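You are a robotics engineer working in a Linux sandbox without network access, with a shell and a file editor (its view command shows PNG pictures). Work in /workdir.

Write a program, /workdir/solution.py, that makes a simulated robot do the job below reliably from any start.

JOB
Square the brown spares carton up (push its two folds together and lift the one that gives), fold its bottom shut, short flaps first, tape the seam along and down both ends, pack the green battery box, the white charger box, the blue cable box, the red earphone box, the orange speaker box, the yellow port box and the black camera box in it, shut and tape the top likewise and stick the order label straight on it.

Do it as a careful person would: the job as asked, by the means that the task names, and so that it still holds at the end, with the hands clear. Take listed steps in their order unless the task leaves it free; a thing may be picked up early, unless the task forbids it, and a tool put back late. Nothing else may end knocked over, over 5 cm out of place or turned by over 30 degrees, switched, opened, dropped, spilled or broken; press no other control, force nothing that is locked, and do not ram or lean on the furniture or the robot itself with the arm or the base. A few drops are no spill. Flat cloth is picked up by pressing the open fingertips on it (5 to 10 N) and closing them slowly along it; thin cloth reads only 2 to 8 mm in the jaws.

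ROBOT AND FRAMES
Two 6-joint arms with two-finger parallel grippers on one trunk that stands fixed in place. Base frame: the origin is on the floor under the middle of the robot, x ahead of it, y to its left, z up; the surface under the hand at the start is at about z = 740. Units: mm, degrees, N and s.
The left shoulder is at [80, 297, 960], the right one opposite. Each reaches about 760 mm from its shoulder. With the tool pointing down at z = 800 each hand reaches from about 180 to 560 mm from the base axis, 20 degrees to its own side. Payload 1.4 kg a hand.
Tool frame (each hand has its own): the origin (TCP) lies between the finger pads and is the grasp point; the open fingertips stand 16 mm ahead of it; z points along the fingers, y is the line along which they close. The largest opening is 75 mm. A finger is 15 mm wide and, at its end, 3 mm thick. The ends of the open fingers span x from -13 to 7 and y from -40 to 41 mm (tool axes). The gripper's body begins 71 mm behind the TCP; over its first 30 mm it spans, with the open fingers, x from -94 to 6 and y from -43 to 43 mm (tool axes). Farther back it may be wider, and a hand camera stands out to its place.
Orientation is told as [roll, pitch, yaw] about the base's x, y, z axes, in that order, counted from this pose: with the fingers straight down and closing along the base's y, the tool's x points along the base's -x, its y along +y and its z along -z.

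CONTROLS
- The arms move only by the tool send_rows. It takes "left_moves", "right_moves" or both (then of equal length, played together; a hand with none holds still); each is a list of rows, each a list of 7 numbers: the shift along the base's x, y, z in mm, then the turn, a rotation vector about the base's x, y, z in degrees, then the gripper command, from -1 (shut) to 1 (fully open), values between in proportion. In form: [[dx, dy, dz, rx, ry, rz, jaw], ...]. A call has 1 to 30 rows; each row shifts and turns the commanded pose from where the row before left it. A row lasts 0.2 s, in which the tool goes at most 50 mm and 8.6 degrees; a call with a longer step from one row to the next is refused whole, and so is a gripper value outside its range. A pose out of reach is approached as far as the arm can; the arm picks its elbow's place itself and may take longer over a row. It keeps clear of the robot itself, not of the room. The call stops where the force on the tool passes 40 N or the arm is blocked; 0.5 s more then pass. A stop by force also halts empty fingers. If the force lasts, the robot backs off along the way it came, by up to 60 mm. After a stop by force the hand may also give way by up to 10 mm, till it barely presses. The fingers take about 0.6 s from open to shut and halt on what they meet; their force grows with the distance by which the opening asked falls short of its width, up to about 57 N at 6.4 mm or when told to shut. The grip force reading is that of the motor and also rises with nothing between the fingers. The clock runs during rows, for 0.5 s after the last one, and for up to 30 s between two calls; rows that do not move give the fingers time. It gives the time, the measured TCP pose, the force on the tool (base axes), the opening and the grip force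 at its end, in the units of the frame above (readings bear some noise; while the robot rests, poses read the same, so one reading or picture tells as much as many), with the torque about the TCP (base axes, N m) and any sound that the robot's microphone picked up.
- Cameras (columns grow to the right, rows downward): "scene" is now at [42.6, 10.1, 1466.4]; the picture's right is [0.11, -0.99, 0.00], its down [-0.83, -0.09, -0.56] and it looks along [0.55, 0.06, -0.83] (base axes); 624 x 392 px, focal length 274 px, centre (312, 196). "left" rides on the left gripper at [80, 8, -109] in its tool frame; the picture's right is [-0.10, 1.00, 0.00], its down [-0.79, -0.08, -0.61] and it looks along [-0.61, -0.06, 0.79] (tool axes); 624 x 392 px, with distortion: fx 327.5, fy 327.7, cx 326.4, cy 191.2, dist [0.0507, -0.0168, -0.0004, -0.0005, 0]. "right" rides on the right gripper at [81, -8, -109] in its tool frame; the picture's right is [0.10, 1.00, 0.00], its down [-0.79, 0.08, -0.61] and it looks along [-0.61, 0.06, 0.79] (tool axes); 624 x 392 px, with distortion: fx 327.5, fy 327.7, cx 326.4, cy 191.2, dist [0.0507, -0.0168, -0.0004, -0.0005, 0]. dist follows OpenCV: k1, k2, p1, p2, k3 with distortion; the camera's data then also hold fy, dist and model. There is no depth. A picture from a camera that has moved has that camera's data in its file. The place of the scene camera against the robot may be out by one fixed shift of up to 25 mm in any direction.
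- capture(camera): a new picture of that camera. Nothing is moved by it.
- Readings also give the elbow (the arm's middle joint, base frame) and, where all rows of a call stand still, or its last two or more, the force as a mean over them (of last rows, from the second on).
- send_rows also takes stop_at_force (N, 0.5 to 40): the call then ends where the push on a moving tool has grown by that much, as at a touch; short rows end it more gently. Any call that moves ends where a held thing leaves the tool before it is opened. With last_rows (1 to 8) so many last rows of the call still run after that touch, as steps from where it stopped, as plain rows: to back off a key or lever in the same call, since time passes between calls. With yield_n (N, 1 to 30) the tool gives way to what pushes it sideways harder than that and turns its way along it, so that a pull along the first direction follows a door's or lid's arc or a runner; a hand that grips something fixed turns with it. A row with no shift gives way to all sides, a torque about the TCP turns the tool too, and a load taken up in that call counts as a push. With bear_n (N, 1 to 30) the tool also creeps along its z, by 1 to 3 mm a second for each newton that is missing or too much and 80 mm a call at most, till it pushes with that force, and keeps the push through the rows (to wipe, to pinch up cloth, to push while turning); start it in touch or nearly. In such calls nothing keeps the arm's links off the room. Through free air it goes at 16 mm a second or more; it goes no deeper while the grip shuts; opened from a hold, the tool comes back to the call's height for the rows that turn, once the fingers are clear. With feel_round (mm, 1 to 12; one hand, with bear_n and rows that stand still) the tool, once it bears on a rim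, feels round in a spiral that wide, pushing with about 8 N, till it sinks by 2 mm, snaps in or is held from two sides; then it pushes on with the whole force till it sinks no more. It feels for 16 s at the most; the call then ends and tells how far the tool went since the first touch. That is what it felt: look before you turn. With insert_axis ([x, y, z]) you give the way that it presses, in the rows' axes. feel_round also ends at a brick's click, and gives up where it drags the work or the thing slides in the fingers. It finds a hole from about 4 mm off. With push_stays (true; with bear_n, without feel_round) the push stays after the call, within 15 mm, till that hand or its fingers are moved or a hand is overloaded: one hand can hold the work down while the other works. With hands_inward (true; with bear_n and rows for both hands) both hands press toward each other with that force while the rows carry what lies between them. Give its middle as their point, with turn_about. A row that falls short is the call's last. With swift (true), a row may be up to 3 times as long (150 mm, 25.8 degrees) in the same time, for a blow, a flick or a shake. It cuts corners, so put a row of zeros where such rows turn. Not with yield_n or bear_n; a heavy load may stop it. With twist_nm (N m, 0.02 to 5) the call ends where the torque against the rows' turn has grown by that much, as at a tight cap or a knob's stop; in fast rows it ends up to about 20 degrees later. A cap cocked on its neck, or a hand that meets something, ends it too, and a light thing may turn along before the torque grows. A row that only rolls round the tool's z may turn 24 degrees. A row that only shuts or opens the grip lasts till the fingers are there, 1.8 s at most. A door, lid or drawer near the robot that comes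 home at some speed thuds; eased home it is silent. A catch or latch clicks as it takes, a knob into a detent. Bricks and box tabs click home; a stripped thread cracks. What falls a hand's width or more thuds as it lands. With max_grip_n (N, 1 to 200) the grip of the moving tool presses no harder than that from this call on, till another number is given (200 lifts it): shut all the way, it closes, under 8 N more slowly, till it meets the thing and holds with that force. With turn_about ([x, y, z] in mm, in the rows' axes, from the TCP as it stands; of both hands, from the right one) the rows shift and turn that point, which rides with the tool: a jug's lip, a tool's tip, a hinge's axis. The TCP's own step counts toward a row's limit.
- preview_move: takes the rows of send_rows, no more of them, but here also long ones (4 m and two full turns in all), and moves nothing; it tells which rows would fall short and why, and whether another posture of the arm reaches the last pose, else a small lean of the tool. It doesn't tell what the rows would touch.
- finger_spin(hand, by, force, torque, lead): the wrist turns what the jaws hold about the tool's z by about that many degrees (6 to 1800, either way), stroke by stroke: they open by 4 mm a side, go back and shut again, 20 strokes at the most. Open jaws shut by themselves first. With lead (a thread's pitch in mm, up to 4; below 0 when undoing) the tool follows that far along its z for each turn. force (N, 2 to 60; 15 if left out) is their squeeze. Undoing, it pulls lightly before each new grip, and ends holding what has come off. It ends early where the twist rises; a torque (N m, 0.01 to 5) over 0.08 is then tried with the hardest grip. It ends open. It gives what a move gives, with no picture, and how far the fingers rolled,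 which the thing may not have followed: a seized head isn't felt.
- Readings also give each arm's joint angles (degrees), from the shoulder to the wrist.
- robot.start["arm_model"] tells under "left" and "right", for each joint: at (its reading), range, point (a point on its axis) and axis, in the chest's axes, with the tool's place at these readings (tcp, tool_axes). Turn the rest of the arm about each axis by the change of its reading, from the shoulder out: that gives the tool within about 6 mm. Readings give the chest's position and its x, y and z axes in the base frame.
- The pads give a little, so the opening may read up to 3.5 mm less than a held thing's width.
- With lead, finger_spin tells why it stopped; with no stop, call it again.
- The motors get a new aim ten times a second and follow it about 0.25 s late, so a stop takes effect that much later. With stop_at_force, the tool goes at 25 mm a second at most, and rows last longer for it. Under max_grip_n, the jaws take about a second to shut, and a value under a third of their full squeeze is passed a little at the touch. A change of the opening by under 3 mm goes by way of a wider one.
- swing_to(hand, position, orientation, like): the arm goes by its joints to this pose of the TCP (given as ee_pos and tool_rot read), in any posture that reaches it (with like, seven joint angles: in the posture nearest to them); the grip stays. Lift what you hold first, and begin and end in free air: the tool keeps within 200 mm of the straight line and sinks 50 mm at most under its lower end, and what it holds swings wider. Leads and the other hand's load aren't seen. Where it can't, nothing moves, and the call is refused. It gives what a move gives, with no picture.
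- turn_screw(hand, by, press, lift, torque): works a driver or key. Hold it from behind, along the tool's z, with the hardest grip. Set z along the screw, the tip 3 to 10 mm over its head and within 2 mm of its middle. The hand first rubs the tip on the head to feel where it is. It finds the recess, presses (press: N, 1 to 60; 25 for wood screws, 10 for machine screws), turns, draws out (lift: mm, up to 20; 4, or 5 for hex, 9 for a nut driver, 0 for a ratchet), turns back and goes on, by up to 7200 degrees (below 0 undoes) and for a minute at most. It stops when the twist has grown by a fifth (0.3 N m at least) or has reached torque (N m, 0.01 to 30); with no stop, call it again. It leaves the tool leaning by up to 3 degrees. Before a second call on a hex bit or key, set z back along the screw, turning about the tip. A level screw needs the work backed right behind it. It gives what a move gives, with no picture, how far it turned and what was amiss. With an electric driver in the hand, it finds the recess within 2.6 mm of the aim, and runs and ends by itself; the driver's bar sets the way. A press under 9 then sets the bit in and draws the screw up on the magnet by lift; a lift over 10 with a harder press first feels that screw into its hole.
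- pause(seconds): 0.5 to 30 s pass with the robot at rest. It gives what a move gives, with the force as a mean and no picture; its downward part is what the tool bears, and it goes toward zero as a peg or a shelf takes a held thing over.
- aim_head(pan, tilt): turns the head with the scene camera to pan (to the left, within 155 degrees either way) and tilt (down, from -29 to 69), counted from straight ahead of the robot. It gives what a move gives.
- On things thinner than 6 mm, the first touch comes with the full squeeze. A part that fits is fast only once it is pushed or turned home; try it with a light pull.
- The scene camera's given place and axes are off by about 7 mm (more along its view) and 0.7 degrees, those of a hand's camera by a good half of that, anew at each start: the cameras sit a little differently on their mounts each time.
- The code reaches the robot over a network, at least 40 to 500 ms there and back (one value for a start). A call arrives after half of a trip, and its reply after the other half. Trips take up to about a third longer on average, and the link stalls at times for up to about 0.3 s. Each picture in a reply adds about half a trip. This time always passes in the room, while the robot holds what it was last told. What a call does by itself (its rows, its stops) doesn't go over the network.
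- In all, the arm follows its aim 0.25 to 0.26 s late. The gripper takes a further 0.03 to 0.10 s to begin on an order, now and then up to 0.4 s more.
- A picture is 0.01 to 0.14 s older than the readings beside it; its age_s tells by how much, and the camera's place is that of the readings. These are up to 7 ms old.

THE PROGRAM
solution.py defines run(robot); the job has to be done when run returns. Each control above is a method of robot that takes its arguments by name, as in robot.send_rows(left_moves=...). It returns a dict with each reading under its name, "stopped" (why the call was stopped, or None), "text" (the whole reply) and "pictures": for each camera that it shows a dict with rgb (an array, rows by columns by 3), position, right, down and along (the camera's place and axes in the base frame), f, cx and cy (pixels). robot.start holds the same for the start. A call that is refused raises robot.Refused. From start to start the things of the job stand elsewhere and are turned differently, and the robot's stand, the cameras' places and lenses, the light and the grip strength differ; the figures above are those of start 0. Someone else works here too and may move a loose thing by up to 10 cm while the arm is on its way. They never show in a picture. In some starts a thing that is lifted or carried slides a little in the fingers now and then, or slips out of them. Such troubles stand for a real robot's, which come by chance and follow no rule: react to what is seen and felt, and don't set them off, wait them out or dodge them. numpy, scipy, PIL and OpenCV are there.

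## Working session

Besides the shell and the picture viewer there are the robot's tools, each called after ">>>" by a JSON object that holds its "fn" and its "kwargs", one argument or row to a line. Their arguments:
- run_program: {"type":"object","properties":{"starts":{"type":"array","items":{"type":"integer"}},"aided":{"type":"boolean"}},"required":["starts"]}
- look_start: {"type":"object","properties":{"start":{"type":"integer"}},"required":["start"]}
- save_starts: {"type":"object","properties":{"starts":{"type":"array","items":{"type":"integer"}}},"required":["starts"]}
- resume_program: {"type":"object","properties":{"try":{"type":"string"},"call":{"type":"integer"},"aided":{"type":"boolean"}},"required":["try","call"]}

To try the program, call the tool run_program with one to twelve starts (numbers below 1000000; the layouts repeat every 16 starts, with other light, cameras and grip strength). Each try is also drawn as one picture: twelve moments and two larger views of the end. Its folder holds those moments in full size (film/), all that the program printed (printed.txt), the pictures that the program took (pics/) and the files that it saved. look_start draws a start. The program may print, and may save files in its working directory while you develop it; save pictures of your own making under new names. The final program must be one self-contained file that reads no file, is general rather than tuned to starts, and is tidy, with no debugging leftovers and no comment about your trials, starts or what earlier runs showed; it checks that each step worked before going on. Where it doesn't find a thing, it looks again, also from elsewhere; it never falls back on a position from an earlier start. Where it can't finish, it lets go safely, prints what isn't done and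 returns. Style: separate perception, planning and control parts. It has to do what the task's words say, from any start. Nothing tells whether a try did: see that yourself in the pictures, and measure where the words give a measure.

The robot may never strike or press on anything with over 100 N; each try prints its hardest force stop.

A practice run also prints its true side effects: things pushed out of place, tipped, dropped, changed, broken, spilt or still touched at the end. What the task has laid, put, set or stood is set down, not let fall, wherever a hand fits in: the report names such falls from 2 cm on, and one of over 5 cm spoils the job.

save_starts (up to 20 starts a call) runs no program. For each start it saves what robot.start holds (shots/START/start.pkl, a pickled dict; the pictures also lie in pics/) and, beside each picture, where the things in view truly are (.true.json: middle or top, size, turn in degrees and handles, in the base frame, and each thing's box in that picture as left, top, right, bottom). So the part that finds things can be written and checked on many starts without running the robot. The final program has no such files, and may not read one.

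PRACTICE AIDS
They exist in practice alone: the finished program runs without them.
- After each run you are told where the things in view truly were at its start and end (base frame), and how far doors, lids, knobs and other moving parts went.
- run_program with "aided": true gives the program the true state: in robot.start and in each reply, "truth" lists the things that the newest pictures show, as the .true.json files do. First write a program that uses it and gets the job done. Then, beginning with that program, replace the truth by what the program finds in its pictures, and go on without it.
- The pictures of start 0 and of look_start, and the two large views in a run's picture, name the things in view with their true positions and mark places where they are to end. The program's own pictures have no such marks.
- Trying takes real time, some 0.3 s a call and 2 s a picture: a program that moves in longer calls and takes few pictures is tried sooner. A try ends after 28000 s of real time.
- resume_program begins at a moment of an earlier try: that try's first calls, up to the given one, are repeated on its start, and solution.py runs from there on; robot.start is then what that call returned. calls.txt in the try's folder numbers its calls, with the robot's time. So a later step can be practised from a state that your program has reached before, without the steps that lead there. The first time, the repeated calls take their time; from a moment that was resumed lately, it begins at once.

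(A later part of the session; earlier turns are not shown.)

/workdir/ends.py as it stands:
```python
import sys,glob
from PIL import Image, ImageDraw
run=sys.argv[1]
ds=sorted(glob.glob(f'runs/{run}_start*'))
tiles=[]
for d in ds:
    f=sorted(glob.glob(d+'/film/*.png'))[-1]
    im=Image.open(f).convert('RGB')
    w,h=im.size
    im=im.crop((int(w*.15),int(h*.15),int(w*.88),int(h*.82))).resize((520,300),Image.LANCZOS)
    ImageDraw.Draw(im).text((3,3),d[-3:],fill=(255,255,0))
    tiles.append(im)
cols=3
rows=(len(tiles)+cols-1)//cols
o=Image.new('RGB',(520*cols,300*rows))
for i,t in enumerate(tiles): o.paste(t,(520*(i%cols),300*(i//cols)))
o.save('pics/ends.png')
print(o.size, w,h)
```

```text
truly, parts that move: brown spares carton left bottom flap turns from 90 (shut) to 0 (open) degrees: 0 at the start, 0 to 150.1 on the way, 89.7 at the end; brown spares carton left wall turns from 90 (shut) to 0 (open) degrees: 2 at the start, 2 to 135 on the way, 88.5 at the end; brown spares carton front bottom flap turns from 90 (shut) to 0 (open) degrees: 0 at the start, -0.7 to 90.3 on the way, 90 at the end; brown spares carton back bottom flap turns from 90 (shut) to 0 (open) degrees: 0 at the start, 0 to 90.3 on the way, 90 at the end; brown spares carton left top flap turns from 90 (shut) to 0 (open) degrees: 0 at the start, -1 to 141.3 on the way, 90 at the end; brown spares carton back wall turns from 90 (shut) to 0 (open) degrees: 178 at the start, 45 to 178 on the way, 91.5 at the end; brown spares carton back top flap turns from 90 (shut) to 0 (open) degrees: 0 at the start, -1.3 to 90.3 on the way, 90.2 at the end; brown spares carton front top flap turns from 90 (shut) to 0 (open) degrees: 0 at the start, 0 to 90.3 on the way, 90.2 at the end
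Drawing back, as the carton has moved.
The order is packed, taped and labelled.

start 326: the program ran to its end; ended at 1199 s after 500 calls; force stops 0; side effects: none; picture: runs/100_start326/film.png
truly, at the start (base frame, mm): brown spares carton middle [395.0, 74.0, 742.0], turned -92.0 degrees; green battery box middle [420.0, 323.0, 749.0], turned 61.0 degrees; brown spares carton inside top [351.0, 76.0, 828.0], turned -92.0 degrees; white charger box middle [292.0, 290.0, 757.0], turned -71.0 degrees; blue cable box middle [575.0, 249.0, 752.0], turned 171.0 degrees; red earphone box middle [258.0, 402.0, 754.0], turned -28.0 degrees; orange speaker box middle [539.0, 353.0, 753.0], turned -30.0 degrees; yellow port box middle [265.0, -277.0, 750.0], turned -89.0 degrees; black camera box middle [398.0, 413.0, 751.0], turned 1.0 degrees; order label middle [645.0, -331.0, 815.0], turned -124.0 degrees; brown spares carton back bottom flap middle [295.0, -92.0, 752.0], turned to 0.0 degrees (shut 90.0, open 0.0); brown spares carton back wall middle [388.0, -96.0, 752.0], turned to 178.0 degrees (shut 90.0, open 0.0); brown spares carton left bottom flap middle [307.0, 113.0, 749.0], turned to 0.0 degrees (shut 90.0, open 0.0); brown spares carton front bottom flap middle [301.0, 78.0, 742.0], turned to 0.0 degrees (shut 90.0, open 0.0); brown spares carton left wall middle [397.0, 109.0, 749.0], turned to 2.0 degrees (shut 90.0, open 0.0); brown spares carton left top flap middle [487.0, 106.0, 749.0], turned to 0.0 degrees (shut 90.0, open 0.0)
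truly, at the end (base frame, mm): brown spares carton middle [463.0, 103.0, 792.0], turned -27.0 degrees; order label middle [424.0, -23.0, 845.0], turned -116.0 degrees; brown spares carton left top flap middle [356.0, 62.0, 839.0], turned to 90.0 degrees (shut 90.0, open 0.0); red tape gun middle [401.0, -309.0, 769.0], turned 5.0 degrees; brown spares carton left wall middle [317.0, 81.0, 792.0], turned to 88.6 degrees (shut 90.0, open 0.0); brown spares carton front top flap middle [443.0, 65.0, 843.0], turned to 90.2 degrees (shut 90.0, open 0.0); brown spares carton back top flap middle [407.0, -15.0, 843.0], turned to 90.2 degrees (shut 90.0, open 0.0); brown spares carton back wall middle [387.0, -53.0, 792.0], turned to 91.4 degrees (shut 90.0, open 0.0); brown spares carton right top flap middle [495.0, -12.0, 839.0], turned to 90.0 degrees (shut 90.0, open 0.0)
truly, parts that move: brown spares carton back bottom flap turns from 90 (shut) to 0 (open) degrees: 0 at the start, 0 to 90.3 on the way, 90 at the end; brown spares carton back wall turns from 90 (shut) to 0 (open) degrees: 178 at the start, 45 to 178 on the way, 91.4 at the end; brown spares carton left bottom flap turns from 90 (shut) to 0 (open) degrees: 0 at the start, 0 to 148 on the way, 89.7 at the end; brown spares carton front bottom flap turns from 90 (shut) to 0 (open) degrees: 0 at the start, -0.6 to 90.3 on the way, 90 at the end; brown spares carton left wall turns from 90 (shut) to 0 (open) degrees: 2 at the start, 2 to 135 on the way, 88.6 at the end; brown spares carton left top flap turns from 90 (shut) to 0 (open) degrees: 0 at the start, -1.5 to 145.9 on the way, 90 at the end; brown spares carton front top flap turns from 90 (shut) to 0 (open) degrees: 0 at the start, 0 to 90.3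 on the way, 90.2 at the end; brown spares carton back top flap turns from 90 (shut) to 0 (open) degrees: 0 at the start, -1.7 to 90.3 on the way, 90.2 at the end
Drawing back, as the tape has not taken on the flaps.
The order is packed, taped and labelled.

start 327: the program ran to its end; ended at 1322 s after 621 calls; force stops 0; side effects: none; picture: runs/100_start327/film.png
truly, at the start (base frame, mm): brown spares carton middle [523.0, -87.0, 742.0], turned -100.0 degrees; green battery box middle [547.0, 227.0, 749.0], turned 51.0 degrees; brown spares carton inside top [479.0, -79.0, 828.0], turned -100.0 degrees; white charger box middle [379.0, 130.0, 757.0], turned 167.0 degrees; blue cable box middle [722.0, -102.0, 752.0], turned 53.0 degrees; red earphone box middle [421.0, 231.0, 754.0], turned -140.0 degrees; orange speaker box middle [678.0, 191.0, 753.0], turned 149.0 degrees; yellow port box middle [480.0, -414.0, 750.0], turned -116.0 degrees; black camera box middle [743.0, 35.0, 751.0], turned 151.0 degrees; brown spares carton back bottom flap middle [400.0, -237.0, 752.0], turned to 0.0 degrees (shut 90.0, open 0.0); brown spares carton back wall middle [492.0, -254.0, 752.0], turned to 178.0 degrees (shut 90.0, open 0.0); brown spares carton front bottom flap middle [431.0, -70.0, 742.0], turned to 0.0 degrees (shut 90.0, open 0.0); brown spares carton left bottom flap middle [441.0, -36.0, 749.0], turned to 0.0 degrees (shut 90.0, open 0.0); brown spares carton back top flap middle [585.0, -271.0, 752.0], turned to 0.0 degrees (shut 90.0, open 0.0); brown spares carton left wall middle [529.0, -52.0, 749.0], turned to 2.0 degrees (shut 90.0, open 0.0); brown spares carton front top flap middle [615.0, -103.0, 742.0],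 turned to 0.0 degrees (shut 90.0, open 0.0)
truly, at the end (base frame, mm): brown spares carton middle [528.0, 49.0, 792.0], turned -33.0 degrees; black camera box middle [681.0, 69.0, 759.0], turned 147.0 degrees; order label middle [479.0, -69.0, 845.0], turned -122.0 degrees; brown spares carton back top flap middle [460.0, -62.0, 843.0], turned to 90.1 degrees (shut 90.0, open 0.0); brown spares carton back wall middle [437.0, -99.0, 792.0], turned to 91.4 degrees (shut 90.0, open 0.0); brown spares carton left top flap middle [417.0, 19.0, 839.0], turned to 89.9 degrees (shut 90.0, open 0.0); brown spares carton left wall middle [380.0, 42.0, 792.0], turned to 88.6 degrees (shut 90.0, open 0.0); brown spares carton right top flap middle [548.0, -69.0, 839.0], turned to 90.0 degrees (shut 90.0, open 0.0); brown spares carton front top flap middle [505.0, 13.0, 843.0], turned to 90.2 degrees (shut 90.0, open 0.0)
truly, parts that move: brown spares carton back bottom flap turns from 90 (shut) to 0 (open) degrees: 0 at the start, 0 to 90.3 on the way, 90 at the end; brown spares carton back wall turns from 90 (shut) to 0 (open) degrees: 178 at the start, 45 to 178 on the way, 91.4 at the end; brown spares carton front bottom flap turns from 90 (shut) to 0 (open) degrees: 0 at the start, -0.3 to 90.3 on the way, 90 at the end; brown spares carton left bottom flap turns from 90 (shut) to 0 (open) degrees: 0 at the start, 0 to 148.9 on the way, 89.7 at the end; brown spares carton back top flap turns from 90 (shut) to 0 (open) degrees: 0 at the start, -1.2 to 90.3 on the way, 90.1 at the end; brown spares carton left wall turns from 90 (shut) to 0 (open) degrees: 2 at the start, 2 to 135 on the way, 88.6 at the end; brown spares carton front top flap turns from 90 (shut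) to 0 (open) degrees: 0 at the start, 0 to 90.3 on the way, 90.2 at the end; brown spares carton left top flap turns from 90 (shut) to 0 (open) degrees: 0 at the start, 0 to 141.3 on the way, 89.9 at the end
Drawing back, as the right hand has missed its grasp.
Drawing back, as the fingers have slipped off the carton's folds.
Drawing back, as a box is not to be seen.
The order is packed, taped and labelled.

start 328: the program ran to its end; ended at 1130 s after 525 calls; force stops 0; side effects: none; picture: runs/100_start328/film.png
truly, at the start (base frame, mm): brown spares carton middle [387.0, 98.0, 742.0], turned -89.0 degrees; green battery box middle [584.0, 106.0, 749.0], turned -150.0 degrees; brown spares carton inside top [342.0, 97.0, 828.0], turned -89.0 degrees; white charger box middle [265.0, 300.0, 757.0], turned -74.0 degrees; blue cable box middle [436.0, 268.0, 752.0], turned -98.0 degrees; red earphone box middle [364.0, 380.0, 754.0], turned -163.0 degrees; orange speaker box middle [585.0, 222.0, 753.0], turned 178.0 degrees; yellow port box middle [310.0, -267.0, 750.0], turned -60.0 degrees; black camera box middle [575.0, 364.0, 751.0], turned 25.0 degrees; order label middle [651.0, -319.0, 815.0], turned -134.0 degrees; brown spares carton back bottom flap middle [295.0, -73.0, 752.0], turned to 0.0 degrees (shut 90.0, open 0.0); brown spares carton back wall middle [389.0, -72.0, 752.0], turned to 178.0 degrees (shut 90.0, open 0.0); brown spares carton front bottom flap middle [293.0, 96.0, 742.0], turned to 0.0 degrees (shut 90.0, open 0.0); brown spares carton left bottom flap middle [296.0, 132.0, 749.0], turned to 0.0 degrees (shut 90.0, open 0.0); brown spares carton left wall middle [386.0, 133.0, 749.0], turned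 to 2.0 degrees (shut 90.0, open 0.0); brown spares carton back top flap middle [482.0, -71.0, 752.0], turned to 0.0 degrees (shut 90.0, open 0.0)
truly, at the end (base frame, mm): brown spares carton middle [457.0, 100.0, 792.0], turned -28.0 degrees; order label middle [420.0, -29.0, 845.0], turned -118.0 degrees; brown spares carton left top flap middle [349.0, 60.0, 839.0], turned to 90.0 degrees (shut 90.0, open 0.0); red tape gun middle [399.0, -306.0, 769.0], turned 6.0 degrees; brown spares carton left wall middle [310.0, 79.0, 792.0], turned to 88.7 degrees (shut 90.0, open 0.0); brown spares carton front top flap middle [436.0, 62.0, 843.0], turned to 90.2 degrees (shut 90.0, open 0.0); brown spares carton back top flap middle [399.0, -17.0, 843.0], turned to 90.2 degrees (shut 90.0, open 0.0); brown spares carton back wall middle [379.0, -55.0, 792.0], turned to 91.3 degrees (shut 90.0, open 0.0); brown spares carton right top flap middle [487.0, -15.0, 839.0], turned to 90.0 degrees (shut 90.0, open 0.0)
truly, parts that move: brown spares carton back bottom flap turns from 90 (shut) to 0 (open) degrees: 0 at the start, -1.4 to 90.3 on the way, 90 at the end; brown spares carton back wall turns from 90 (shut) to 0 (open) degrees: 178 at the start, 45 to 178 on the way, 91.3 at the end; brown spares carton front bottom flap turns from 90 (shut) to 0 (open) degrees: 0 at the start, -1.5 to 90.3 on the way, 90 at the end; brown spares carton left bottom flap turns from 90 (shut) to 0 (open) degrees: 0 at the start, 0 to 149.2 on the way, 89.7 at the end; brown spares carton left wall turns from 90 (shut) to 0 (open) degrees: 2 at the start, 2 to 135 on the way, 88.7 at the end; brown spares carton back top flap turns from 90 (shut) to 0 (open) degrees: 0 at the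 start, -1.4 to 90.3 on the way, 90.2 at the end; brown spares carton left top flap turns from 90 (shut) to 0 (open) degrees: 0 at the start, -1.5 to 145.9 on the way, 90 at the end; brown spares carton front top flap turns from 90 (shut) to 0 (open) degrees: 0 at the start, 0 to 90.3 on the way, 90.2 at the end
The order is packed, taped and labelled.

start 329: the program ran to its end; ended at 1328 s after 561 calls; force stops 0; side effects: none; picture: runs/100_start329/film.png
truly, at the start (base frame, mm): brown spares carton middle [514.0, -56.0, 742.0], turned -88.0 degrees; green battery box middle [501.0, 157.0, 749.0], turned -89.0 degrees; brown spares carton inside top [470.0, -58.0, 828.0], turned -88.0 degrees; white charger box middle [382.0, 141.0, 757.0], turned -61.0 degrees; blue cable box middle [596.0, 129.0, 752.0], turned 21.0 degrees; red earphone box middle [398.0, 241.0, 754.0], turned -26.0 degrees; orange speaker box middle [646.0, 226.0, 753.0], turned -30.0 degrees; yellow port box middle [400.0, -434.0, 750.0], turned -97.0 degrees; black camera box middle [512.0, 246.0, 751.0], turned -87.0 degrees; order label middle [767.0, -439.0, 815.0], turned -137.0 degrees; brown spares carton back bottom flap middle [428.0, -230.0, 752.0], turned to 0.0 degrees (shut 90.0, open 0.0); brown spares carton front bottom flap middle [421.0, -60.0, 742.0], turned to 0.0 degrees (shut 90.0, open 0.0); brown spares carton left bottom flap middle [423.0, -25.0, 749.0], turned to 0.0 degrees (shut 90.0, open 0.0); brown spares carton back wall middle [522.0, -226.0, 752.0], turned to 178.0 degrees (shut 90.0, open 0.0); brown spares carton left wall middle [513.0, -21.0, 749.0], turned to 2.0 degrees (shut 90.0, open 0.0); open hand-over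 box middle [610.0, 450.0, 782.0], turned 0.0 degrees
truly, at the end (base frame, mm): brown spares carton middle [474.0, 61.0, 792.0], turned -30.0 degrees; order label middle [442.0, -67.0, 845.0], turned -119.0 degrees; brown spares carton back top flap middle [412.0, -53.0, 843.0], turned to 90.2 degrees (shut 90.0, open 0.0); brown spares carton left top flap middle [364.0, 26.0, 839.0], turned to 90.0 degrees (shut 90.0, open 0.0); brown spares carton back wall middle [390.0, -90.0, 792.0], turned to 91.2 degrees (shut 90.0, open 0.0); brown spares carton left wall middle [327.0, 47.0, 792.0], turned to 88.8 degrees (shut 90.0, open 0.0); brown spares carton front top flap middle [452.0, 24.0, 843.0], turned to 90.2 degrees (shut 90.0, open 0.0); brown spares carton right top flap middle [500.0, -55.0, 839.0], turned to 90.0 degrees (shut 90.0, open 0.0)
truly, parts that move: brown spares carton back bottom flap turns from 90 (shut) to 0 (open) degrees: 0 at the start, 0 to 90.3 on the way, 90 at the end; brown spares carton front bottom flap turns from 90 (shut) to 0 (open) degrees: 0 at the start, -0.5 to 90.3 on the way, 90 at the end; brown spares carton left bottom flap turns from 90 (shut) to 0 (open) degrees: 0 at the start, 0 to 148.8 on the way, 89.7 at the end; brown spares carton back wall turns from 90 (shut) to 0 (open) degrees: 178 at the start, 45 to 178 on the way, 91.2 at the end; brown spares carton left wall turns from 90 (shut) to 0 (open) degrees: 2 at the start, 2 to 135 on the way, 88.8 at the end; brown spares carton left top flap turns from 90 (shut) to 0 (open) degrees: 0 at the start, 0 to 145.8 on the way, 90 at the end; brown spares carton front top flap turns from 90 (shut) to 0 (open) degrees: 0 at the start, 0 to 90.3 on the way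, 90.2 at the end; brown spares carton back top flap turns from 90 (shut) to 0 (open) degrees: -0 at the start, -1.3 to 90.3 on the way, 90.2 at the end
Drawing back, as the tape has not taken on the flaps.
The order is packed, taped and labelled.

start 330: the program ran to its end; ended at 1165 s after 509 calls; force stops 0; side effects: none; picture: runs/100_start330/film.png
truly, at the start (base frame, mm): brown spares carton middle [435.0, 95.0, 742.0], turned -90.0 degrees; green battery box middle [506.0, 274.0, 749.0], turned 47.0 degrees; brown spares carton inside top [390.0, 95.0, 828.0], turned -90.0 degrees; white charger box middle [635.0, 372.0, 757.0], turned 108.0 degrees; blue cable box middle [637.0, 126.0, 752.0], turned 145.0 degrees; red earphone box middle [317.0, 343.0, 754.0], turned -175.0 degrees; orange speaker box middle [418.0, 407.0, 753.0], turned 38.0 degrees; yellow port box middle [334.0, -258.0, 750.0], turned -87.0 degrees; black camera box middle [650.0, 221.0, 751.0], turned -41.0 degrees; order label middle [671.0, -288.0, 815.0], turned -132.0 degrees; brown spares carton left bottom flap middle [345.0, 130.0, 749.0], turned to 0.0 degrees (shut 90.0, open 0.0); brown spares carton back bottom flap middle [341.0, -75.0, 752.0], turned to 0.0 degrees (shut 90.0, open 0.0); brown spares carton front bottom flap middle [341.0, 95.0, 742.0], turned to 0.0 degrees (shut 90.0, open 0.0); brown spares carton left wall middle [435.0, 130.0, 749.0], turned to 2.0 degrees (shut 90.0, open 0.0); brown spares carton back wall middle [435.0, -75.0, 752.0], turned to 178.0 degrees (shut 90.0, open 0.0); brown spares carton left top flap middle [525.0, 130.0, 749.0], turned to 0.0 degrees (shut 90.0, open 0.0)
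truly, at the end (base frame, mm): brown spares carton middle [471.0, 99.0, 792.0], turned -29.0 degrees; order label middle [430.0, -28.0, 845.0], turned -120.0 degrees; brown spares carton left top flap middle [362.0, 61.0, 839.0], turned to 90.0 degrees (shut 90.0, open 0.0); brown spares carton left wall middle [324.0, 81.0, 792.0], turned to 88.6 degrees (shut 90.0, open 0.0); brown spares carton front top flap middle [450.0, 61.0, 843.0], turned to 90.2 degrees (shut 90.0, open 0.0); red tape gun middle [447.0, -304.0, 769.0], turned 5.0 degrees; brown spares carton back top flap middle [411.0, -17.0, 843.0], turned to 90.3 degrees (shut 90.0, open 0.0); brown spares carton back wall middle [390.0, -55.0, 792.0], turned to 91.4 degrees (shut 90.0, open 0.0); brown spares carton right top flap middle [499.0, -17.0, 839.0], turned to 90.0 degrees (shut 90.0, open 0.0)
truly, parts that move: brown spares carton left bottom flap turns from 90 (shut) to 0 (open) degrees: 0 at the start, 0 to 147.2 on the way, 89.7 at the end; brown spares carton back bottom flap turns from 90 (shut) to 0 (open) degrees: 0 at the start, -1.5 to 90.3 on the way, 90 at the end; brown spares carton front bottom flap turns from 90 (shut) to 0 (open) degrees: 0 at the start, -1.5 to 90.3 on the way, 90 at the end; brown spares carton left wall turns from 90 (shut) to 0 (open) degrees: 2 at the start, 2 to 135 on the way, 88.6 at the end; brown spares carton back wall turns from 90 (shut) to 0 (open) degrees: 178 at the start, 45 to 178 on the way, 91.4 at the end; brown spares carton left top flap turns from 90 (shut) to 0 (open) degrees: 0 at the start, -1.5 to 145.9 on the way, 90 at the end; brown spares carton front top flap turns from 90 (shut) to 0 (open) degrees: 0 at the start, 0 to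 90.3 on the way, 90.2 at the end; brown spares carton back top flap turns from 90 (shut) to 0 (open) degrees: 0 at the start, -2.2 to 90.3 on the way, 90.3 at the end
The order is packed, taped and labelled.

start 331: the program ran to its end; ended at 1181 s after 573 calls; force stops 0; side effects: none; picture: runs/100_start331/film.png
truly, at the start (base frame, mm): brown spares carton middle [443.0, 59.0, 742.0], turned -92.0 degrees; green battery box middle [350.0, 286.0, 749.0], turned 46.0 degrees; brown spares carton inside top [399.0, 61.0, 828.0], turned -92.0 degrees; white charger box middle [427.0, 401.0, 757.0], turned -130.0 degrees; blue cable box middle [513.0, 240.0, 752.0], turned 85.0 degrees; red earphone box middle [248.0, 265.0, 754.0], turned -9.0 degrees; orange speaker box middle [539.0, 401.0, 753.0], turned 68.0 degrees; yellow port box middle [291.0, -266.0, 750.0], turned -83.0 degrees; black camera box middle [322.0, 396.0, 751.0], turned -93.0 degrees; order label middle [659.0, -309.0, 815.0], turned -127.0 degrees; brown spares carton back bottom flap middle [343.0, -107.0, 752.0], turned to 0.0 degrees (shut 90.0, open 0.0); brown spares carton left bottom flap middle [355.0, 97.0, 749.0], turned to 0.0 degrees (shut 90.0, open 0.0); brown spares carton front bottom flap middle [349.0, 62.0, 742.0], turned to 0.0 degrees (shut 90.0, open 0.0); brown spares carton back wall middle [437.0, -111.0, 752.0], turned to 178.0 degrees (shut 90.0, open 0.0); brown spares carton left wall middle [444.0, 94.0, 749.0], turned to 2.0 degrees (shut 90.0, open 0.0); brown spares carton left top flap middle [534.0, 91.0, 749.0], turned to 0.0 degrees (shut 90.0, open 0.0)
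truly, at the end (base frame, mm): brown spares carton middle [476.0, 58.0, 792.0], turned -36.0 degrees; order label middle [415.0, -55.0, 845.0], turned -125.0 degrees; red tape gun middle [400.0, -306.0, 769.0], turned 6.0 degrees; brown spares carton left top flap middle [360.0, 34.0, 839.0], turned to 90.0 degrees (shut 90.0, open 0.0); brown spares carton back top flap middle [398.0, -46.0, 843.0], turned to 90.2 degrees (shut 90.0, open 0.0); brown spares carton left wall middle [326.0, 60.0, 792.0], turned to 90.7 degrees (shut 90.0, open 0.0); brown spares carton back wall middle [372.0, -81.0, 792.0], turned to 89.3 degrees (shut 90.0, open 0.0); brown spares carton front top flap middle [451.0, 23.0, 843.0], turned to 90.2 degrees (shut 90.0, open 0.0); brown spares carton right top flap middle [488.0, -58.0, 839.0], turned to 90.0 degrees (shut 90.0, open 0.0); brown spares carton left bottom flap middle [360.0, 34.0, 745.0], turned to 89.7 degrees (shut 90.0, open 0.0)
truly, parts that move: brown spares carton back bottom flap turns from 90 (shut) to 0 (open) degrees: 0 at the start, -1.5 to 90.3 on the way, 90 at the end; brown spares carton left bottom flap turns from 90 (shut) to 0 (open) degrees: 0 at the start, 0 to 147.3 on the way, 89.7 at the end; brown spares carton front bottom flap turns from 90 (shut) to 0 (open) degrees: 0 at the start, -1.5 to 90.3 on the way, 90 at the end; brown spares carton back wall turns from 90 (shut) to 0 (open) degrees: 178 at the start, 45 to 178 on the way, 89.3 at the end; brown spares carton left wall turns from 90 (shut) to 0 (open) degrees: 2 at the start, 2 to 135 on the way, 90.7 at the end; brown spares carton left top flap turns from 90 (shut) to 0 (open) degrees: 0 at the start, 0 to 145.8 on the way, 90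 at the end; brown spares carton front top flap turns from 90 (shut) to 0 (open) degrees: 0 at the start, 0 to 90.3 on the way, 90.2 at the end; brown spares carton back top flap turns from 90 (shut) to 0 (open) degrees: 0 at the start, -0.9 to 90.3 on the way, 90.2 at the end
Drawing back, as the tape has not taken on the carton.
Drawing back, as the tape has torn.
The order is packed, taped and labelled.
```

```bash
cd /workdir; python3 ends.py 100; for d in runs/100_*; do echo "== $d"; cat $d/printed.txt | cut -c1-160 | uniq -c | tail -8; done
```

```text
(1560, 1200) 640 400
== runs/100_start320
      1 The order is packed, taped and labelled.
== runs/100_start321
      3 Drawing back, as the right hand cannot reach [ 641. -522.  856.].
      1 Stopped at step 21, as the right hand cannot reach [ 641. -522.  856.].
      1 Drawing back, as the right hand cannot reach [ 640. -521.  856.].
      1 Drawing back, as the right hand cannot reach [ 641. -521.  856.].
      1 Drawing back, as the right hand cannot reach [ 640. -521.  856.].
      3 Drawing back, as the right hand cannot reach [ 641. -521.  856.].
      1 Stopped at step 23, as the right hand cannot reach [ 641. -521.  856.].
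      1 Not done: shut and tape the top; stick the label on; put the tape gun back.
== runs/100_start322
      1 Drawing back, as stopped in row 7 (right hand): the held thing left the tool; the commanded pose is now the measured one.
      1 Drawing back, as the carton has moved.
      6 Drawing back, as the fingers have slipped on the long flaps.
      1 Stopped at step 21, as the fingers have slipped on the long flaps.
      1 Drawing back, as stopped in row 3 (right hand): the held thing left the tool; the commanded pose is now the measured one.
      1 Not done: shut and tape the top; stick the label on.
== runs/100_start323
      1 Drawing back, as stopped in row 1 (right hand): the held thing left the tool; the commanded pose is now the measured one.
      1 Drawing back, as the right hand has missed its grasp.
      1 The order is packed, taped and labelled.
== runs/100_start324
      1 The order is packed, taped and labelled.
== runs/100_start325
      1 Drawing back, as the carton has moved.
      1 The order is packed, taped and labelled.
== runs/100_start326
      1 Drawing back, as the tape has not taken on the flaps.
      1 The order is packed, taped and labelled.
== runs/100_start327
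      1 Drawing back, as the right hand has missed its grasp.
      1 Drawing back, as the fingers have slipped off the carton's folds.
      1 Drawing back, as a box is not to be seen.
      1 The order is packed, taped and labelled.
== runs/100_start328
      1 The order is packed, taped and labelled.
== runs/100_start329
      1 Drawing back, as the tape has not taken on the flaps.
      1 The order is packed, taped and labelled.
== runs/100_start330
      1 The order is packed, taped and labelled.
== runs/100_start331
      1 Drawing back, as the tape has not taken on the carton.
      1 Drawing back, as the tape has torn.
      1 The order is packed, taped and labelled.
```

```bash
cd /workdir; for s in 321 322 327; do ls runs/100_start$s/pics | grep png | sed 's/.png//; s/_scene/s/; s/_left/l/; s/_right/r/' | tr '\n' ' '; echo; done; sed -n 87,178p p/i_job.py
```

```text
000l 000r 000s 004s 007l 009l 012l 014l 018l 021l 024r 026r 029r 031r 035r 038r 041s 042s 043s 044s 046l 063l 071s 072l 073r 081s 082l 083r 085s 104s 105l 106r 108s 112s 116s 117l 118r 120s 126s 127l 128r 137s 138l 139r 140s 142s 143r 157s 159s 172s 173r 216s 217l 218r 220r 222s 229s 230l 231r 233s 238s 239l 240r 242s 246s 250s 251l 252r 260s 261l 262r 264l 269s 278l 292l 294l 299s 308r 313s 322l 336l 338l 343s 353l 367l 369l 374s 383l 397l 399l 404s 413l 427l 429l 434s 443s 448s 449l 450r 458s 459l 460r 461s 463s 475s 476r 491s 492l 493r 494s 495s 496l 497r 499r 501s 515s 516l 517r 518s 519s 520l 521r 523r 525s 537s 538l 539r 540s 541s 549s 550l 551r 552s 553s 561s 562l 563r 564s 565s 573s 581s 582l 583r 584s 585s 593s 594l 595r 596s 597s 605s 606l 607r 608s 609s 617s 618l 619r 620s 621s 629s 630l 631r 632s 633s 
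000l 000r 000s 004s 007l 009l 012l 014l 018l 021l 023r 026r 029r 031r 035r 038r 041s 042s 043s 044s 047r 063r 066s 087s 088l 089r 091s 095s 100s 101l 102r 104s 110s 111l 112r 121s 122l 123r 124s 126s 127r 141s 143s 156s 157r 173s 174l 175r 176s 177s 179s 188s 189r 233s 234l 235r 237r 240s 247s 248l 249r 251s 258s 259l 260r 262s 266s 270s 271l 272r 280s 281l 282r 284l 289l 291l 297s 312s 313l 314r 315s 317l 319s 321l 323l 325l 330s 339l 353l 355l 360s 369r 374s 383l 388s 397l 402s 411l 425l 427l 432s 441l 446s 455s 460s 461l 462r 470s 471l 472r 473s 475s 492s 493l 494r 495s 496s 498s 515s 516l 517r 518s 519s 521s 537s 538l 539r 540s 541s 543s 561s 562l 563r 564s 565s 567s 584s 585l 586r 587s 588s 590s 608s 610s 611r 626s 627l 628r 629s 630s 632s 633r 646s 
000l 000r 000s 004s 007l 009l 012l 014l 018l 021l 024r 026r 029r 031r 035r 038r 041s 042s 043s 044s 048l 064l 067r 081s 082l 083r 084s 085s 087r 105r 107s 128s 129l 130r 131s 138s 139l 140r 142s 167s 168l 169r 171s 175s 179s 180l 181r 183s 189s 190l 191r 200s 201l 202r 203s 205s 206r 220s 222s 234s 235r 277s 278l 279r 281r 283s 290s 291l 292r 294s 301s 302l 303r 305s 309s 313s 314l 315r 323s 324l 325r 327l 332s 341r 346r 350r 363r 366r 371s 381r 386s 395l 400s 409l 423l 425l 430s 442l 447l 449l 455l 457l 459s 461l 463l 465l 467l 469r 471r 473r 475r 483s 484l 485r 486s 488l 490s 492l 494l 496l 498l 500r 502r 504r 506r 508l 522l 524l 529s 538s 543s 544l 545r 553s 554l 555r 556s 558s 571s 572r 610s 611l 612r 614r 616s 618r 625s 642s 643l 644r 645s 647s 648r 661s 
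    def look_closely(self, hand, target, distance):
        self.go_alone(hand, self.planner.view(hand, target, distance))
        return self.look(hand)

    def look_round(self, hands=HANDS):
        """Pictures of the table, one by one as they are needed: by the head, and then from over each part of it."""
        self.rest()
        yield self.look("scene")
        for hand in hands:
            for x, y in ((-170, 330), (50, 330), (30, 60), (-200, 60)):
                yield self.look_closely(hand, self.world.table((x, y * SIDE[hand], 0)), 420)

    def calibrate(self):
        """Find the flat carton and the table, and by them the errors of the arms and the cameras."""
        world = self.world
        self.rest()
        self.scene_slip = Pose()
        for pan, tilt in self.HEAD_AIMS:
            self.rig.aim_head(pan, tilt)
            scene = self.look("scene")
            scene.tint = self.tints["scene"] = table_tint(scene)
            ground = find_flat_carton(scene)
            if ground is not None:
                break
        else:
            raise Failed("the flat carton is not to be seen")
        scene.tint = self.tints["scene"] = tint_round(scene, ground)
        world.carton, world.table = Carton.lying(ground, Carton.FLAT), find_table(scene, ground)
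        world.board = find_board(scene, world.table)
        shots = {hand: [] for hand in HANDS}
        for hand in HANDS:
            for view in self.planner.calibration_views(hand):
                self.go_alone(hand, view)
                shots[hand].append(self.look(hand))
            self.tints[hand] = card_tint(shots[hand], ground)
            for shot in shots[hand]:
                shot.tint = self.tints[hand]
        calibration = Calibration(scene, shots, ground, world.table)
        trace("calibration", [len(s) for s in shots.values()], calibration.quality, calibration)
        if calibration.quality < 0.75:
            raise Failed("the pictures of the carton do not agree")
        ground, world.table, place, errors = calibration.unpack(calibration.x)
        world.carton, self.scene_slip = Carton.lying(ground, Carton.FLAT), calibration.first[2].inv() @ place
        for hand, arm in self.arms.items():
            arm.correct(errors[hand])

    def seek(self, what, find, hands=HANDS):
        """What find makes of the first picture round the table in which it finds anything."""
        for camera in self.look_round(hands):
            found = find(camera)
            if found:
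                return found
        raise Failed(f"{what} is not to be seen")

    def seek_gun(self):
        near = self.world.table @ Pose((-100, -250, 0))
        self.world.gun = self.seek("the tape gun", lambda camera: find_gun(
            [camera.without(self.world.carton.parts())], near, 260, range(0, 360, 8)), HANDS[::-1])

    def seek_label(self):
        near, leaflet = self.world.table @ level(100, -300, Label.FEEDER_HIGH, -40), World.leaflet(self.world.board).corners
        return self.seek("the label", lambda camera: find_label(camera.without([leaflet]), near, 160, range(-60, 61, 5)), ["right"])

    def seek_boxes(self, names):
        """Look round for boxes.  Those that nowhere show as lying flat are sought as tipped, in the same pictures."""
        boxes = self.world.boxes
        for tipped, cameras in zip((False, True), itertools.tee(self.look_round())):
            for camera in cameras:
                boxes.update(find_boxes(camera, self.world, [name for name in names if name not in boxes], tipped))
                if all(name in boxes for name in names):
                    return
        self.world.missed.clear()
        raise Failed("a box is not to be seen")

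    def box(self, name):
        """A box on the table, which is looked for if its place is not known."""
        if name not in self.world.boxes:
            self.seek_boxes([name])
        return self.world.boxes[name]

    def see_box(self, hand, expected, reach):
        """Note where a hand's camera shows a box that is expected before it, and those round it.  Returns the box, or None."""
        world, camera = self.world, self.look(hand)
        score, box = find_near_box(camera, world, expected, reach)
        trace("box", (score, box))
        if score < 0.4:
            world.boxes.pop(box.name, None)
            world.missed.append(expected)
            return None
        world.missed.clear()
        world.boxes.update({box.name: box, **find_neighbours(camera, world, box)})
        return box
```

View /workdir/runs/100_start327/film.png

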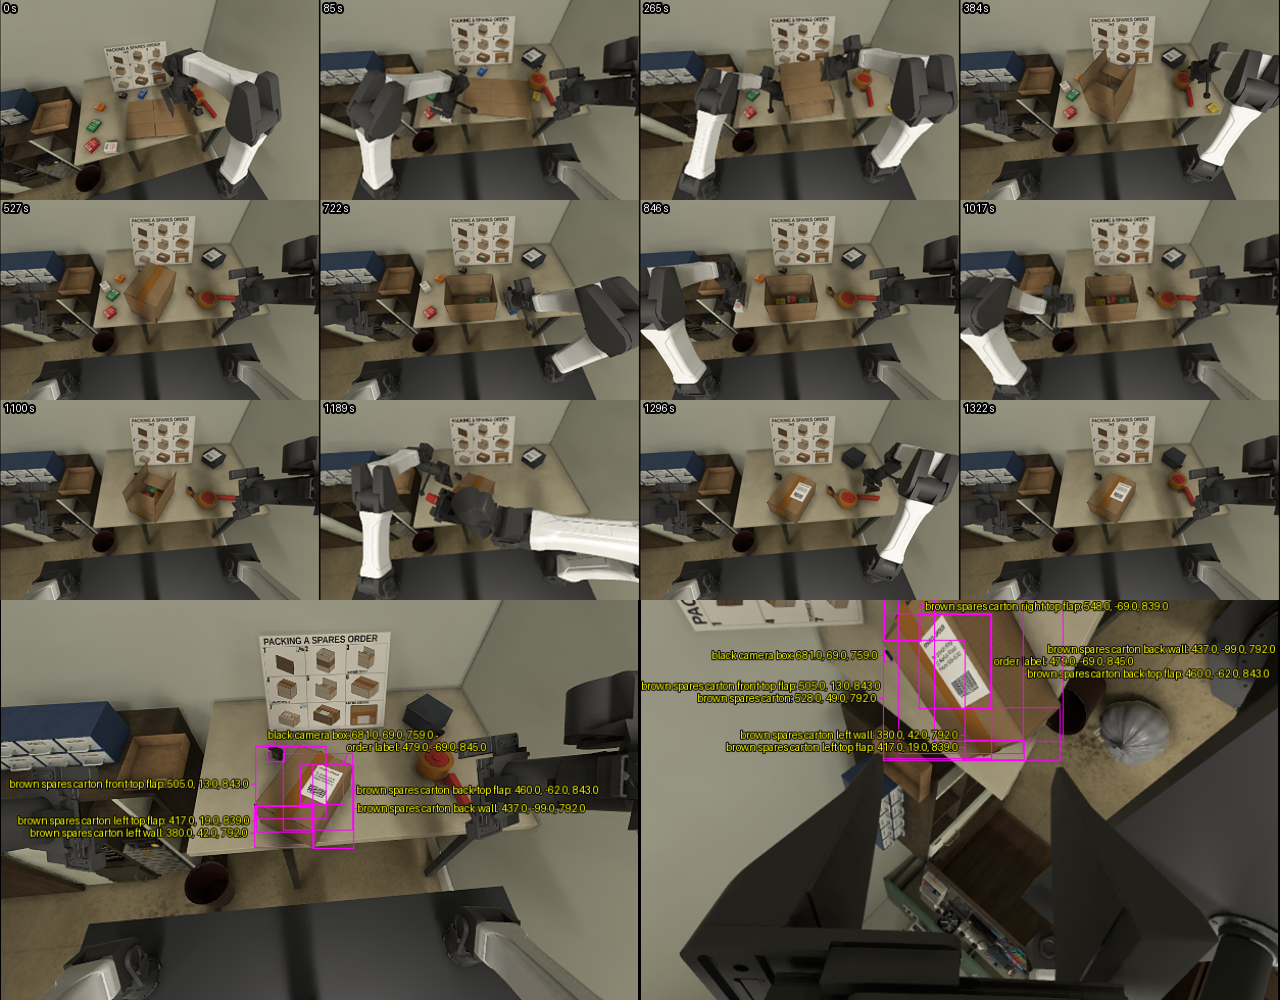

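```bash
cd /workdir; sed -n 214,470p p/i_job.py
```

```text
    def take(self, hand, way, widths, load, force):
        """Grip a thing at the end of a way, and lift it."""
        self.grip(hand, way, widths, force)
        self.arms[hand].load, self.taken_from[hand] = load, way
        self.rig.move(speed=90, **{hand: [way[-1].shifted(UP * 15).opened(0), way[0].opened(0)]})

    def put(self, hand, way, out=None):
        """Carry what is held to the start of a way, set it down at its end, and come out open, or back the same way."""
        arm, shut = self.arms[hand], [aim.opened(0) for aim in way]
        self.travel(**{hand: shut[0]})
        self.rig.move(speed=100, **{hand: shut[1:-1]})
        for aside in ((0, 0, 0), (0, 12, 0), (0, -12, 0), (-10, 0, 0), (10, 0, 0), (0, 0, 0)):
            if self.lower(hand, shut[-2].shifted(aside), shut[-1].shifted(aside)):
                break
        else:
            self.rig.move(speed=40, **{hand: arm.aim.shifted(UP * (arm.miss[2] - 4))})
        trace("put", aside, hand)
        arm.load = Load()
        if arm.width < 10:
            raise Failed(f"the {hand} hand has lost what it held")
        self.rig.move(rest=3, **{hand: [arm.aim, arm.aim, arm.aim.opened(way[-1].jaw)]})
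        out = out or way[-2::-1]
        self.rig.move(speed=40, **{hand: out[0].shifted(aside)})
        self.rig.move(speed=100, **{hand: out[1:]})

    def lower(self, hand, over, down):
        """Lower what is held.  Returns whether it gets down, and does not come to rest on something else."""
        arm = self.arms[hand]
        self.rig.move(speed=60, rest=2, **{hand: [over, down.shifted(UP * 8)]})
        trace("lowered", hand)
        if arm.miss[2] < 13:
            arm.trim()
        self.rig.move(speed=25, **{hand: down})
        return arm.miss[2] < 13

    def take_box(self, name, plan):
        """Take up a box as plan(box) tells.  Returns that plan, or None if there is none."""
        for _ in range(5):
            planned = self.box(name)
            chosen = plan(planned)
            if chosen is None:
                return None
            hand, grasp, *_ = chosen
            self.go_alone(hand, reaching(planned, grasp)[0])
            box = self.see_box(hand, planned, 30)
            if box is None:
                self.world.fumbles.append(planned.pose @ grasp)
            elif box.size[2] == planned.size[2] and max(box.pose.gap(planned.pose)) < 15 and self.planner.clears_boxes(hand, box, grasp):
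                del self.world.boxes[name]
                self.take(hand, reaching(box, grasp), [box_width(box, grasp), *box.size], box_load(box, grasp), self.BOX_GRIP)
                return chosen
        raise Failed(f"the {name} box is never where it was seen")

    def take_gun(self, grasp):
        """Take up the gun with the right hand.  Lying flat, it shows well enough from over its handle for a last look."""
        gun = self.world.gun
        self.travel(3, right=reaching_gun(gun, grasp)[0])
        if not Gun.tilt(gun):
            gun = find_gun([self.look(name).without(self.world.carton.parts()) for name in ("scene", "right")], gun, 20, (-4, 0, 4))
        if gun is None or max(gun.gap(self.world.gun)) > 15:
            raise Failed("the gun has moved")
        self.world.gun = None
        self.take("right", reaching_gun(gun, grasp), [handle_width(grasp) - 2], gun_load(grasp), self.FULL_GRIP)

    def put_gun(self, grasp, place):
        self.put("right", reaching_gun(place, grasp))
        self.world.gun = place

    def drag_gun(self):
        """Draw the gun out from where it cannot be taken up.  Returns whether there was any way to."""
        plan = self.planner.gun_dragging()
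        trace("dragging", plan and plan[1][::5])
        if plan:
            grasp, places = plan
            ways = [reaching_gun(place, grasp) for place in places]
            self.go_alone("right", ways[0][0])
            self.grip("right", ways[0], Gun.HANDLE[1:] - 2, self.FULL_GRIP)
            self.rig.move(speed=50, turn=20, right=[way[-1].shifted(UP * 4).opened(0) for way in ways])
            self.rig.move(rest=3, right=[ways[-1][-1].opened(0), ways[-1][-1]])
            self.world.gun = places[-1]
            self.rig.move(speed=70, right=ways[-1][::-1])
        return plan is not None

    def lay_gun_flat(self):
        """Find the gun.  If it is tipped, roll it back on to its plate, a quarter turn at a time."""
        for _ in range(5):
            self.seek_gun()
            if Gun.tilt(self.world.gun):
                cameras = [self.look_from_rest()[0], self.look_closely("right", self.world.gun.p, 380)]
                cameras = [camera.without(self.world.carton.parts()) for camera in cameras]
                self.world.gun = find_gun(cameras, self.world.gun, 60, range(-16, 17, 8)) or self.world.gun
            if not Gun.tilt(self.world.gun):
                return
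            lean, then = Gun.ROLLED_BACK[Gun.tilt(self.world.gun)]
            plan = self.planner.gun_rolling()
            if plan:
                grasp, frame = plan
                self.take_gun(grasp)
                self.put("right", *leaning_gun(frame, lean, grasp))
                self.world.gun = frame @ Gun.settled(then)
            elif not self.drag_gun():
                raise Failed("there is no room to roll the gun back")
        raise Failed("the gun does not come to lie flat")


class Job(Worker):
    """The steps of the job.  Each one checks its outcome, and can be begun again if it fails."""

    TRIES = 6

    def __init__(self, robot):
        super().__init__(robot)
        self.work = self.gun_home = self.gun_parking = self.labelling = None
        self.push_height = 3.3

    def steps(self):
        def closing(end):
            return [(f"fold the short flaps of the {end}", self.fold_short),
                    (f"turn the {end}'s seam to the gun", lambda: self.draw(self.work)), (f"shut and tape the {end}", self.tape)]
        return [("calibrate the arms and cameras", self.calibrate), ("find the things", self.survey), ("clear the place of work", self.clear),
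                ("square the carton up", self.square), ("stand the carton bottom up", partial(self.stand, -1)), *closing("bottom"),
                ("stand the carton upright", partial(self.stand, 1)),
                ("draw the carton near", lambda: self.draw(self.planner.open_carton().lid)),
                *[(f"pack the {name} box", partial(self.pack, name)) for name in Planner.STOWAGE],
                ("bring the carton to the middle", lambda: self.draw(self.planner.open_carton().lid, slack=2.0)), *closing("top"),
                ("stick the label on", self.label), ("put the tape gun back", self.put_gun_back)]

    def run(self):
        """Take the steps in their order.  If one cannot be done, all that is still done is to put the gun back."""
        undone = []
        for index, (name, step) in enumerate(self.steps()):
            if trace("step", self, index, name): continue
            if undone and step != self.put_gun_back:
                undone.append(name)
                continue
            try:
                self.attempt(step)
            except Exception as trouble:
                print(f"Stopped at step {index + 1}, as {trouble}.")
                undone.append(name)
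        print(f"Not done: {'; '.join(undone)}." if undone else "The order is packed, taped and labelled.")

    def attempt(self, step):
        """Try a step until it works.  Whatever goes wrong, the hands let go safely and come to rest."""
        for done in range(self.TRIES):
            try:
                if done and self.work is not None:
                    self.take_stock()
                return step()
            except Exception as trouble:
                trace("failed", trouble)
                print(f"Drawing back, as {trouble}.")
                self.withdraw()
                if done + 1 == self.TRIES:
                    raise

    def take_stock(self):
        """See where the carton and the gun have got to.  Long flaps that are not taped spring up."""
        if self.world.carton.lean > 5:
            self.turn_over()
        carton = self.world.carton
        sprung = [carton.folded(90, 90, angle, angle) for angle in (25, 52) if carton.stands and carton.flaps[carton.upper][0] > 60]
        self.see_carton(carton, *sprung)
        self.seek_gun()

    # ---- getting ready

    def survey(self):
        self.rest()
        self.world.board = find_board(self.look("scene"), self.world.table)
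        self.seek_gun()
        self.world.feeder = self.seek_label()
        self.seek_boxes(Box.SIZES)
        self.work, self.gun_home = self.planner.work_place(), self.world.gun
        self.gun_parking = self.planner.gun_parking(self.work)

    def zones(self):
        """The room on the table that has to stay clear of boxes."""
        zones = Planner.work_zones(self.work) + [Block(self.planner.open_carton().pose, (265, 200, 200))]
        zones += [Block(block.pose, block.size + 20) for block in Gun.blocks(self.gun_parking)]
        return zones + Planner.squaring_zones(self.planner.flat_place(), self.work)

    def clear(self):
        """Move each box that would be in the way, or could not be reached once the carton stands."""
        for box in sorted(self.world.boxes.values(), key=lambda box: box.pose.p[0]):
            self.attempt(partial(self.clear_away, box.name))

    def clear_away(self, name):
        zones = self.zones()
        for _ in range(4):
            box, later = self.box(name), self.planner.foreseen(name, self.gun_parking)
            lies_well = not box.tipped and Solids(zones).clearance(box.balls) > 0 and later.within_reach(box)
            if lies_well or not self.shift(box, zones, later):
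                return

    def shift(self, box, zones, later):
        """Lay a tipped box flat, put a box in a better place, or draw it nearer.  Returns whether there was any way to."""
        def plan(box):
            return box.tipped and self.planner.righting(box, zones) or self.planner.restaging(box, zones, later)
        trace("shifting", box)
        chosen = self.take_box(box.name, plan)
        if chosen:
            hand, _, place, way = chosen
            self.put(hand, way)
        else:
            chosen = self.planner.slide(self.box(box.name))
            trace("slide", chosen and chosen[::2])
            if chosen is None:
                return False
            hand, on_top, place = chosen
            box = self.box(box.name)
            self.go_alone(hand, on_top(box.top, 0, 45))
            seen = self.see_box(hand, box, 30)
            if seen and np.linalg.norm(seen.top - box.top) < 25:
                self.slide(hand, on_top, *slide_points(seen, place))
        self.rig.pause(0.5)
        self.see_box(hand, place, 120)
        return True

    def slide(self, hand, on_top, start, end, press=5.5, drag=1.0):
        """Draw a thing over the table with the fingertips."""
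        self.rig.move(speed=40, rest=2, **{hand: on_top(start, 0, 12)})
        self.arms[hand].trim()
        drawn = on_top(end).pushing(drag * unit(end - start) - press * UP)
        self.rig.move(speed=40, **{hand: [*[on_top(start, force) for force in (1, 3, press, press, press)], drawn, drawn, drawn,
                                          on_top(end, press / 2), on_top(end)]})
        trace("slid", hand)
        self.rig.move(speed=70, **{hand: on_top(end, 0, 45)})

    # ---- squaring and turning the carton

    def make_room(self):
        """Draw the flat carton away from the gun, if it lies too close to it."""
        for _ in range(3):
            place = self.planner.flat_place()
            if self.world.carton.corner > 12 or place.gap(self.world.carton.ground)[0] < 1:
                return
            on_top, start, end = self.planner.carton_slide(place)
            self.go_alone("left", on_top(start, 0, 45))
            self.slide("left", on_top, start, end, 8.0, 4.0)
            self.see_carton()

    def square(self, creased=False):
        """Raise the walls of the lying carton.  New card springs back, so unless it is creased it is held well past square for a while."""
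        self.make_room()
        carton = self.world.carton
        (first, last, brace, cage), rating = self.planner.squaring(carton.ground)
        trace("squaring", brace.args, cage.args, carton.ground.inv()(first.p), rating)
        if rating < -3:
            raise Failed("the hands have no room at the carton's folds")
        if carton.corner < 60:
            self.push_folds(first, last, brace, cage)
            begin, top = 95, 135
        else:
            last, begin, top = first, carton.corner - 5, 142
            self.go_alone("right", cage(last, begin, 0, 0, 0, 45))
            self.rig.move(right=cage(last, begin))
```

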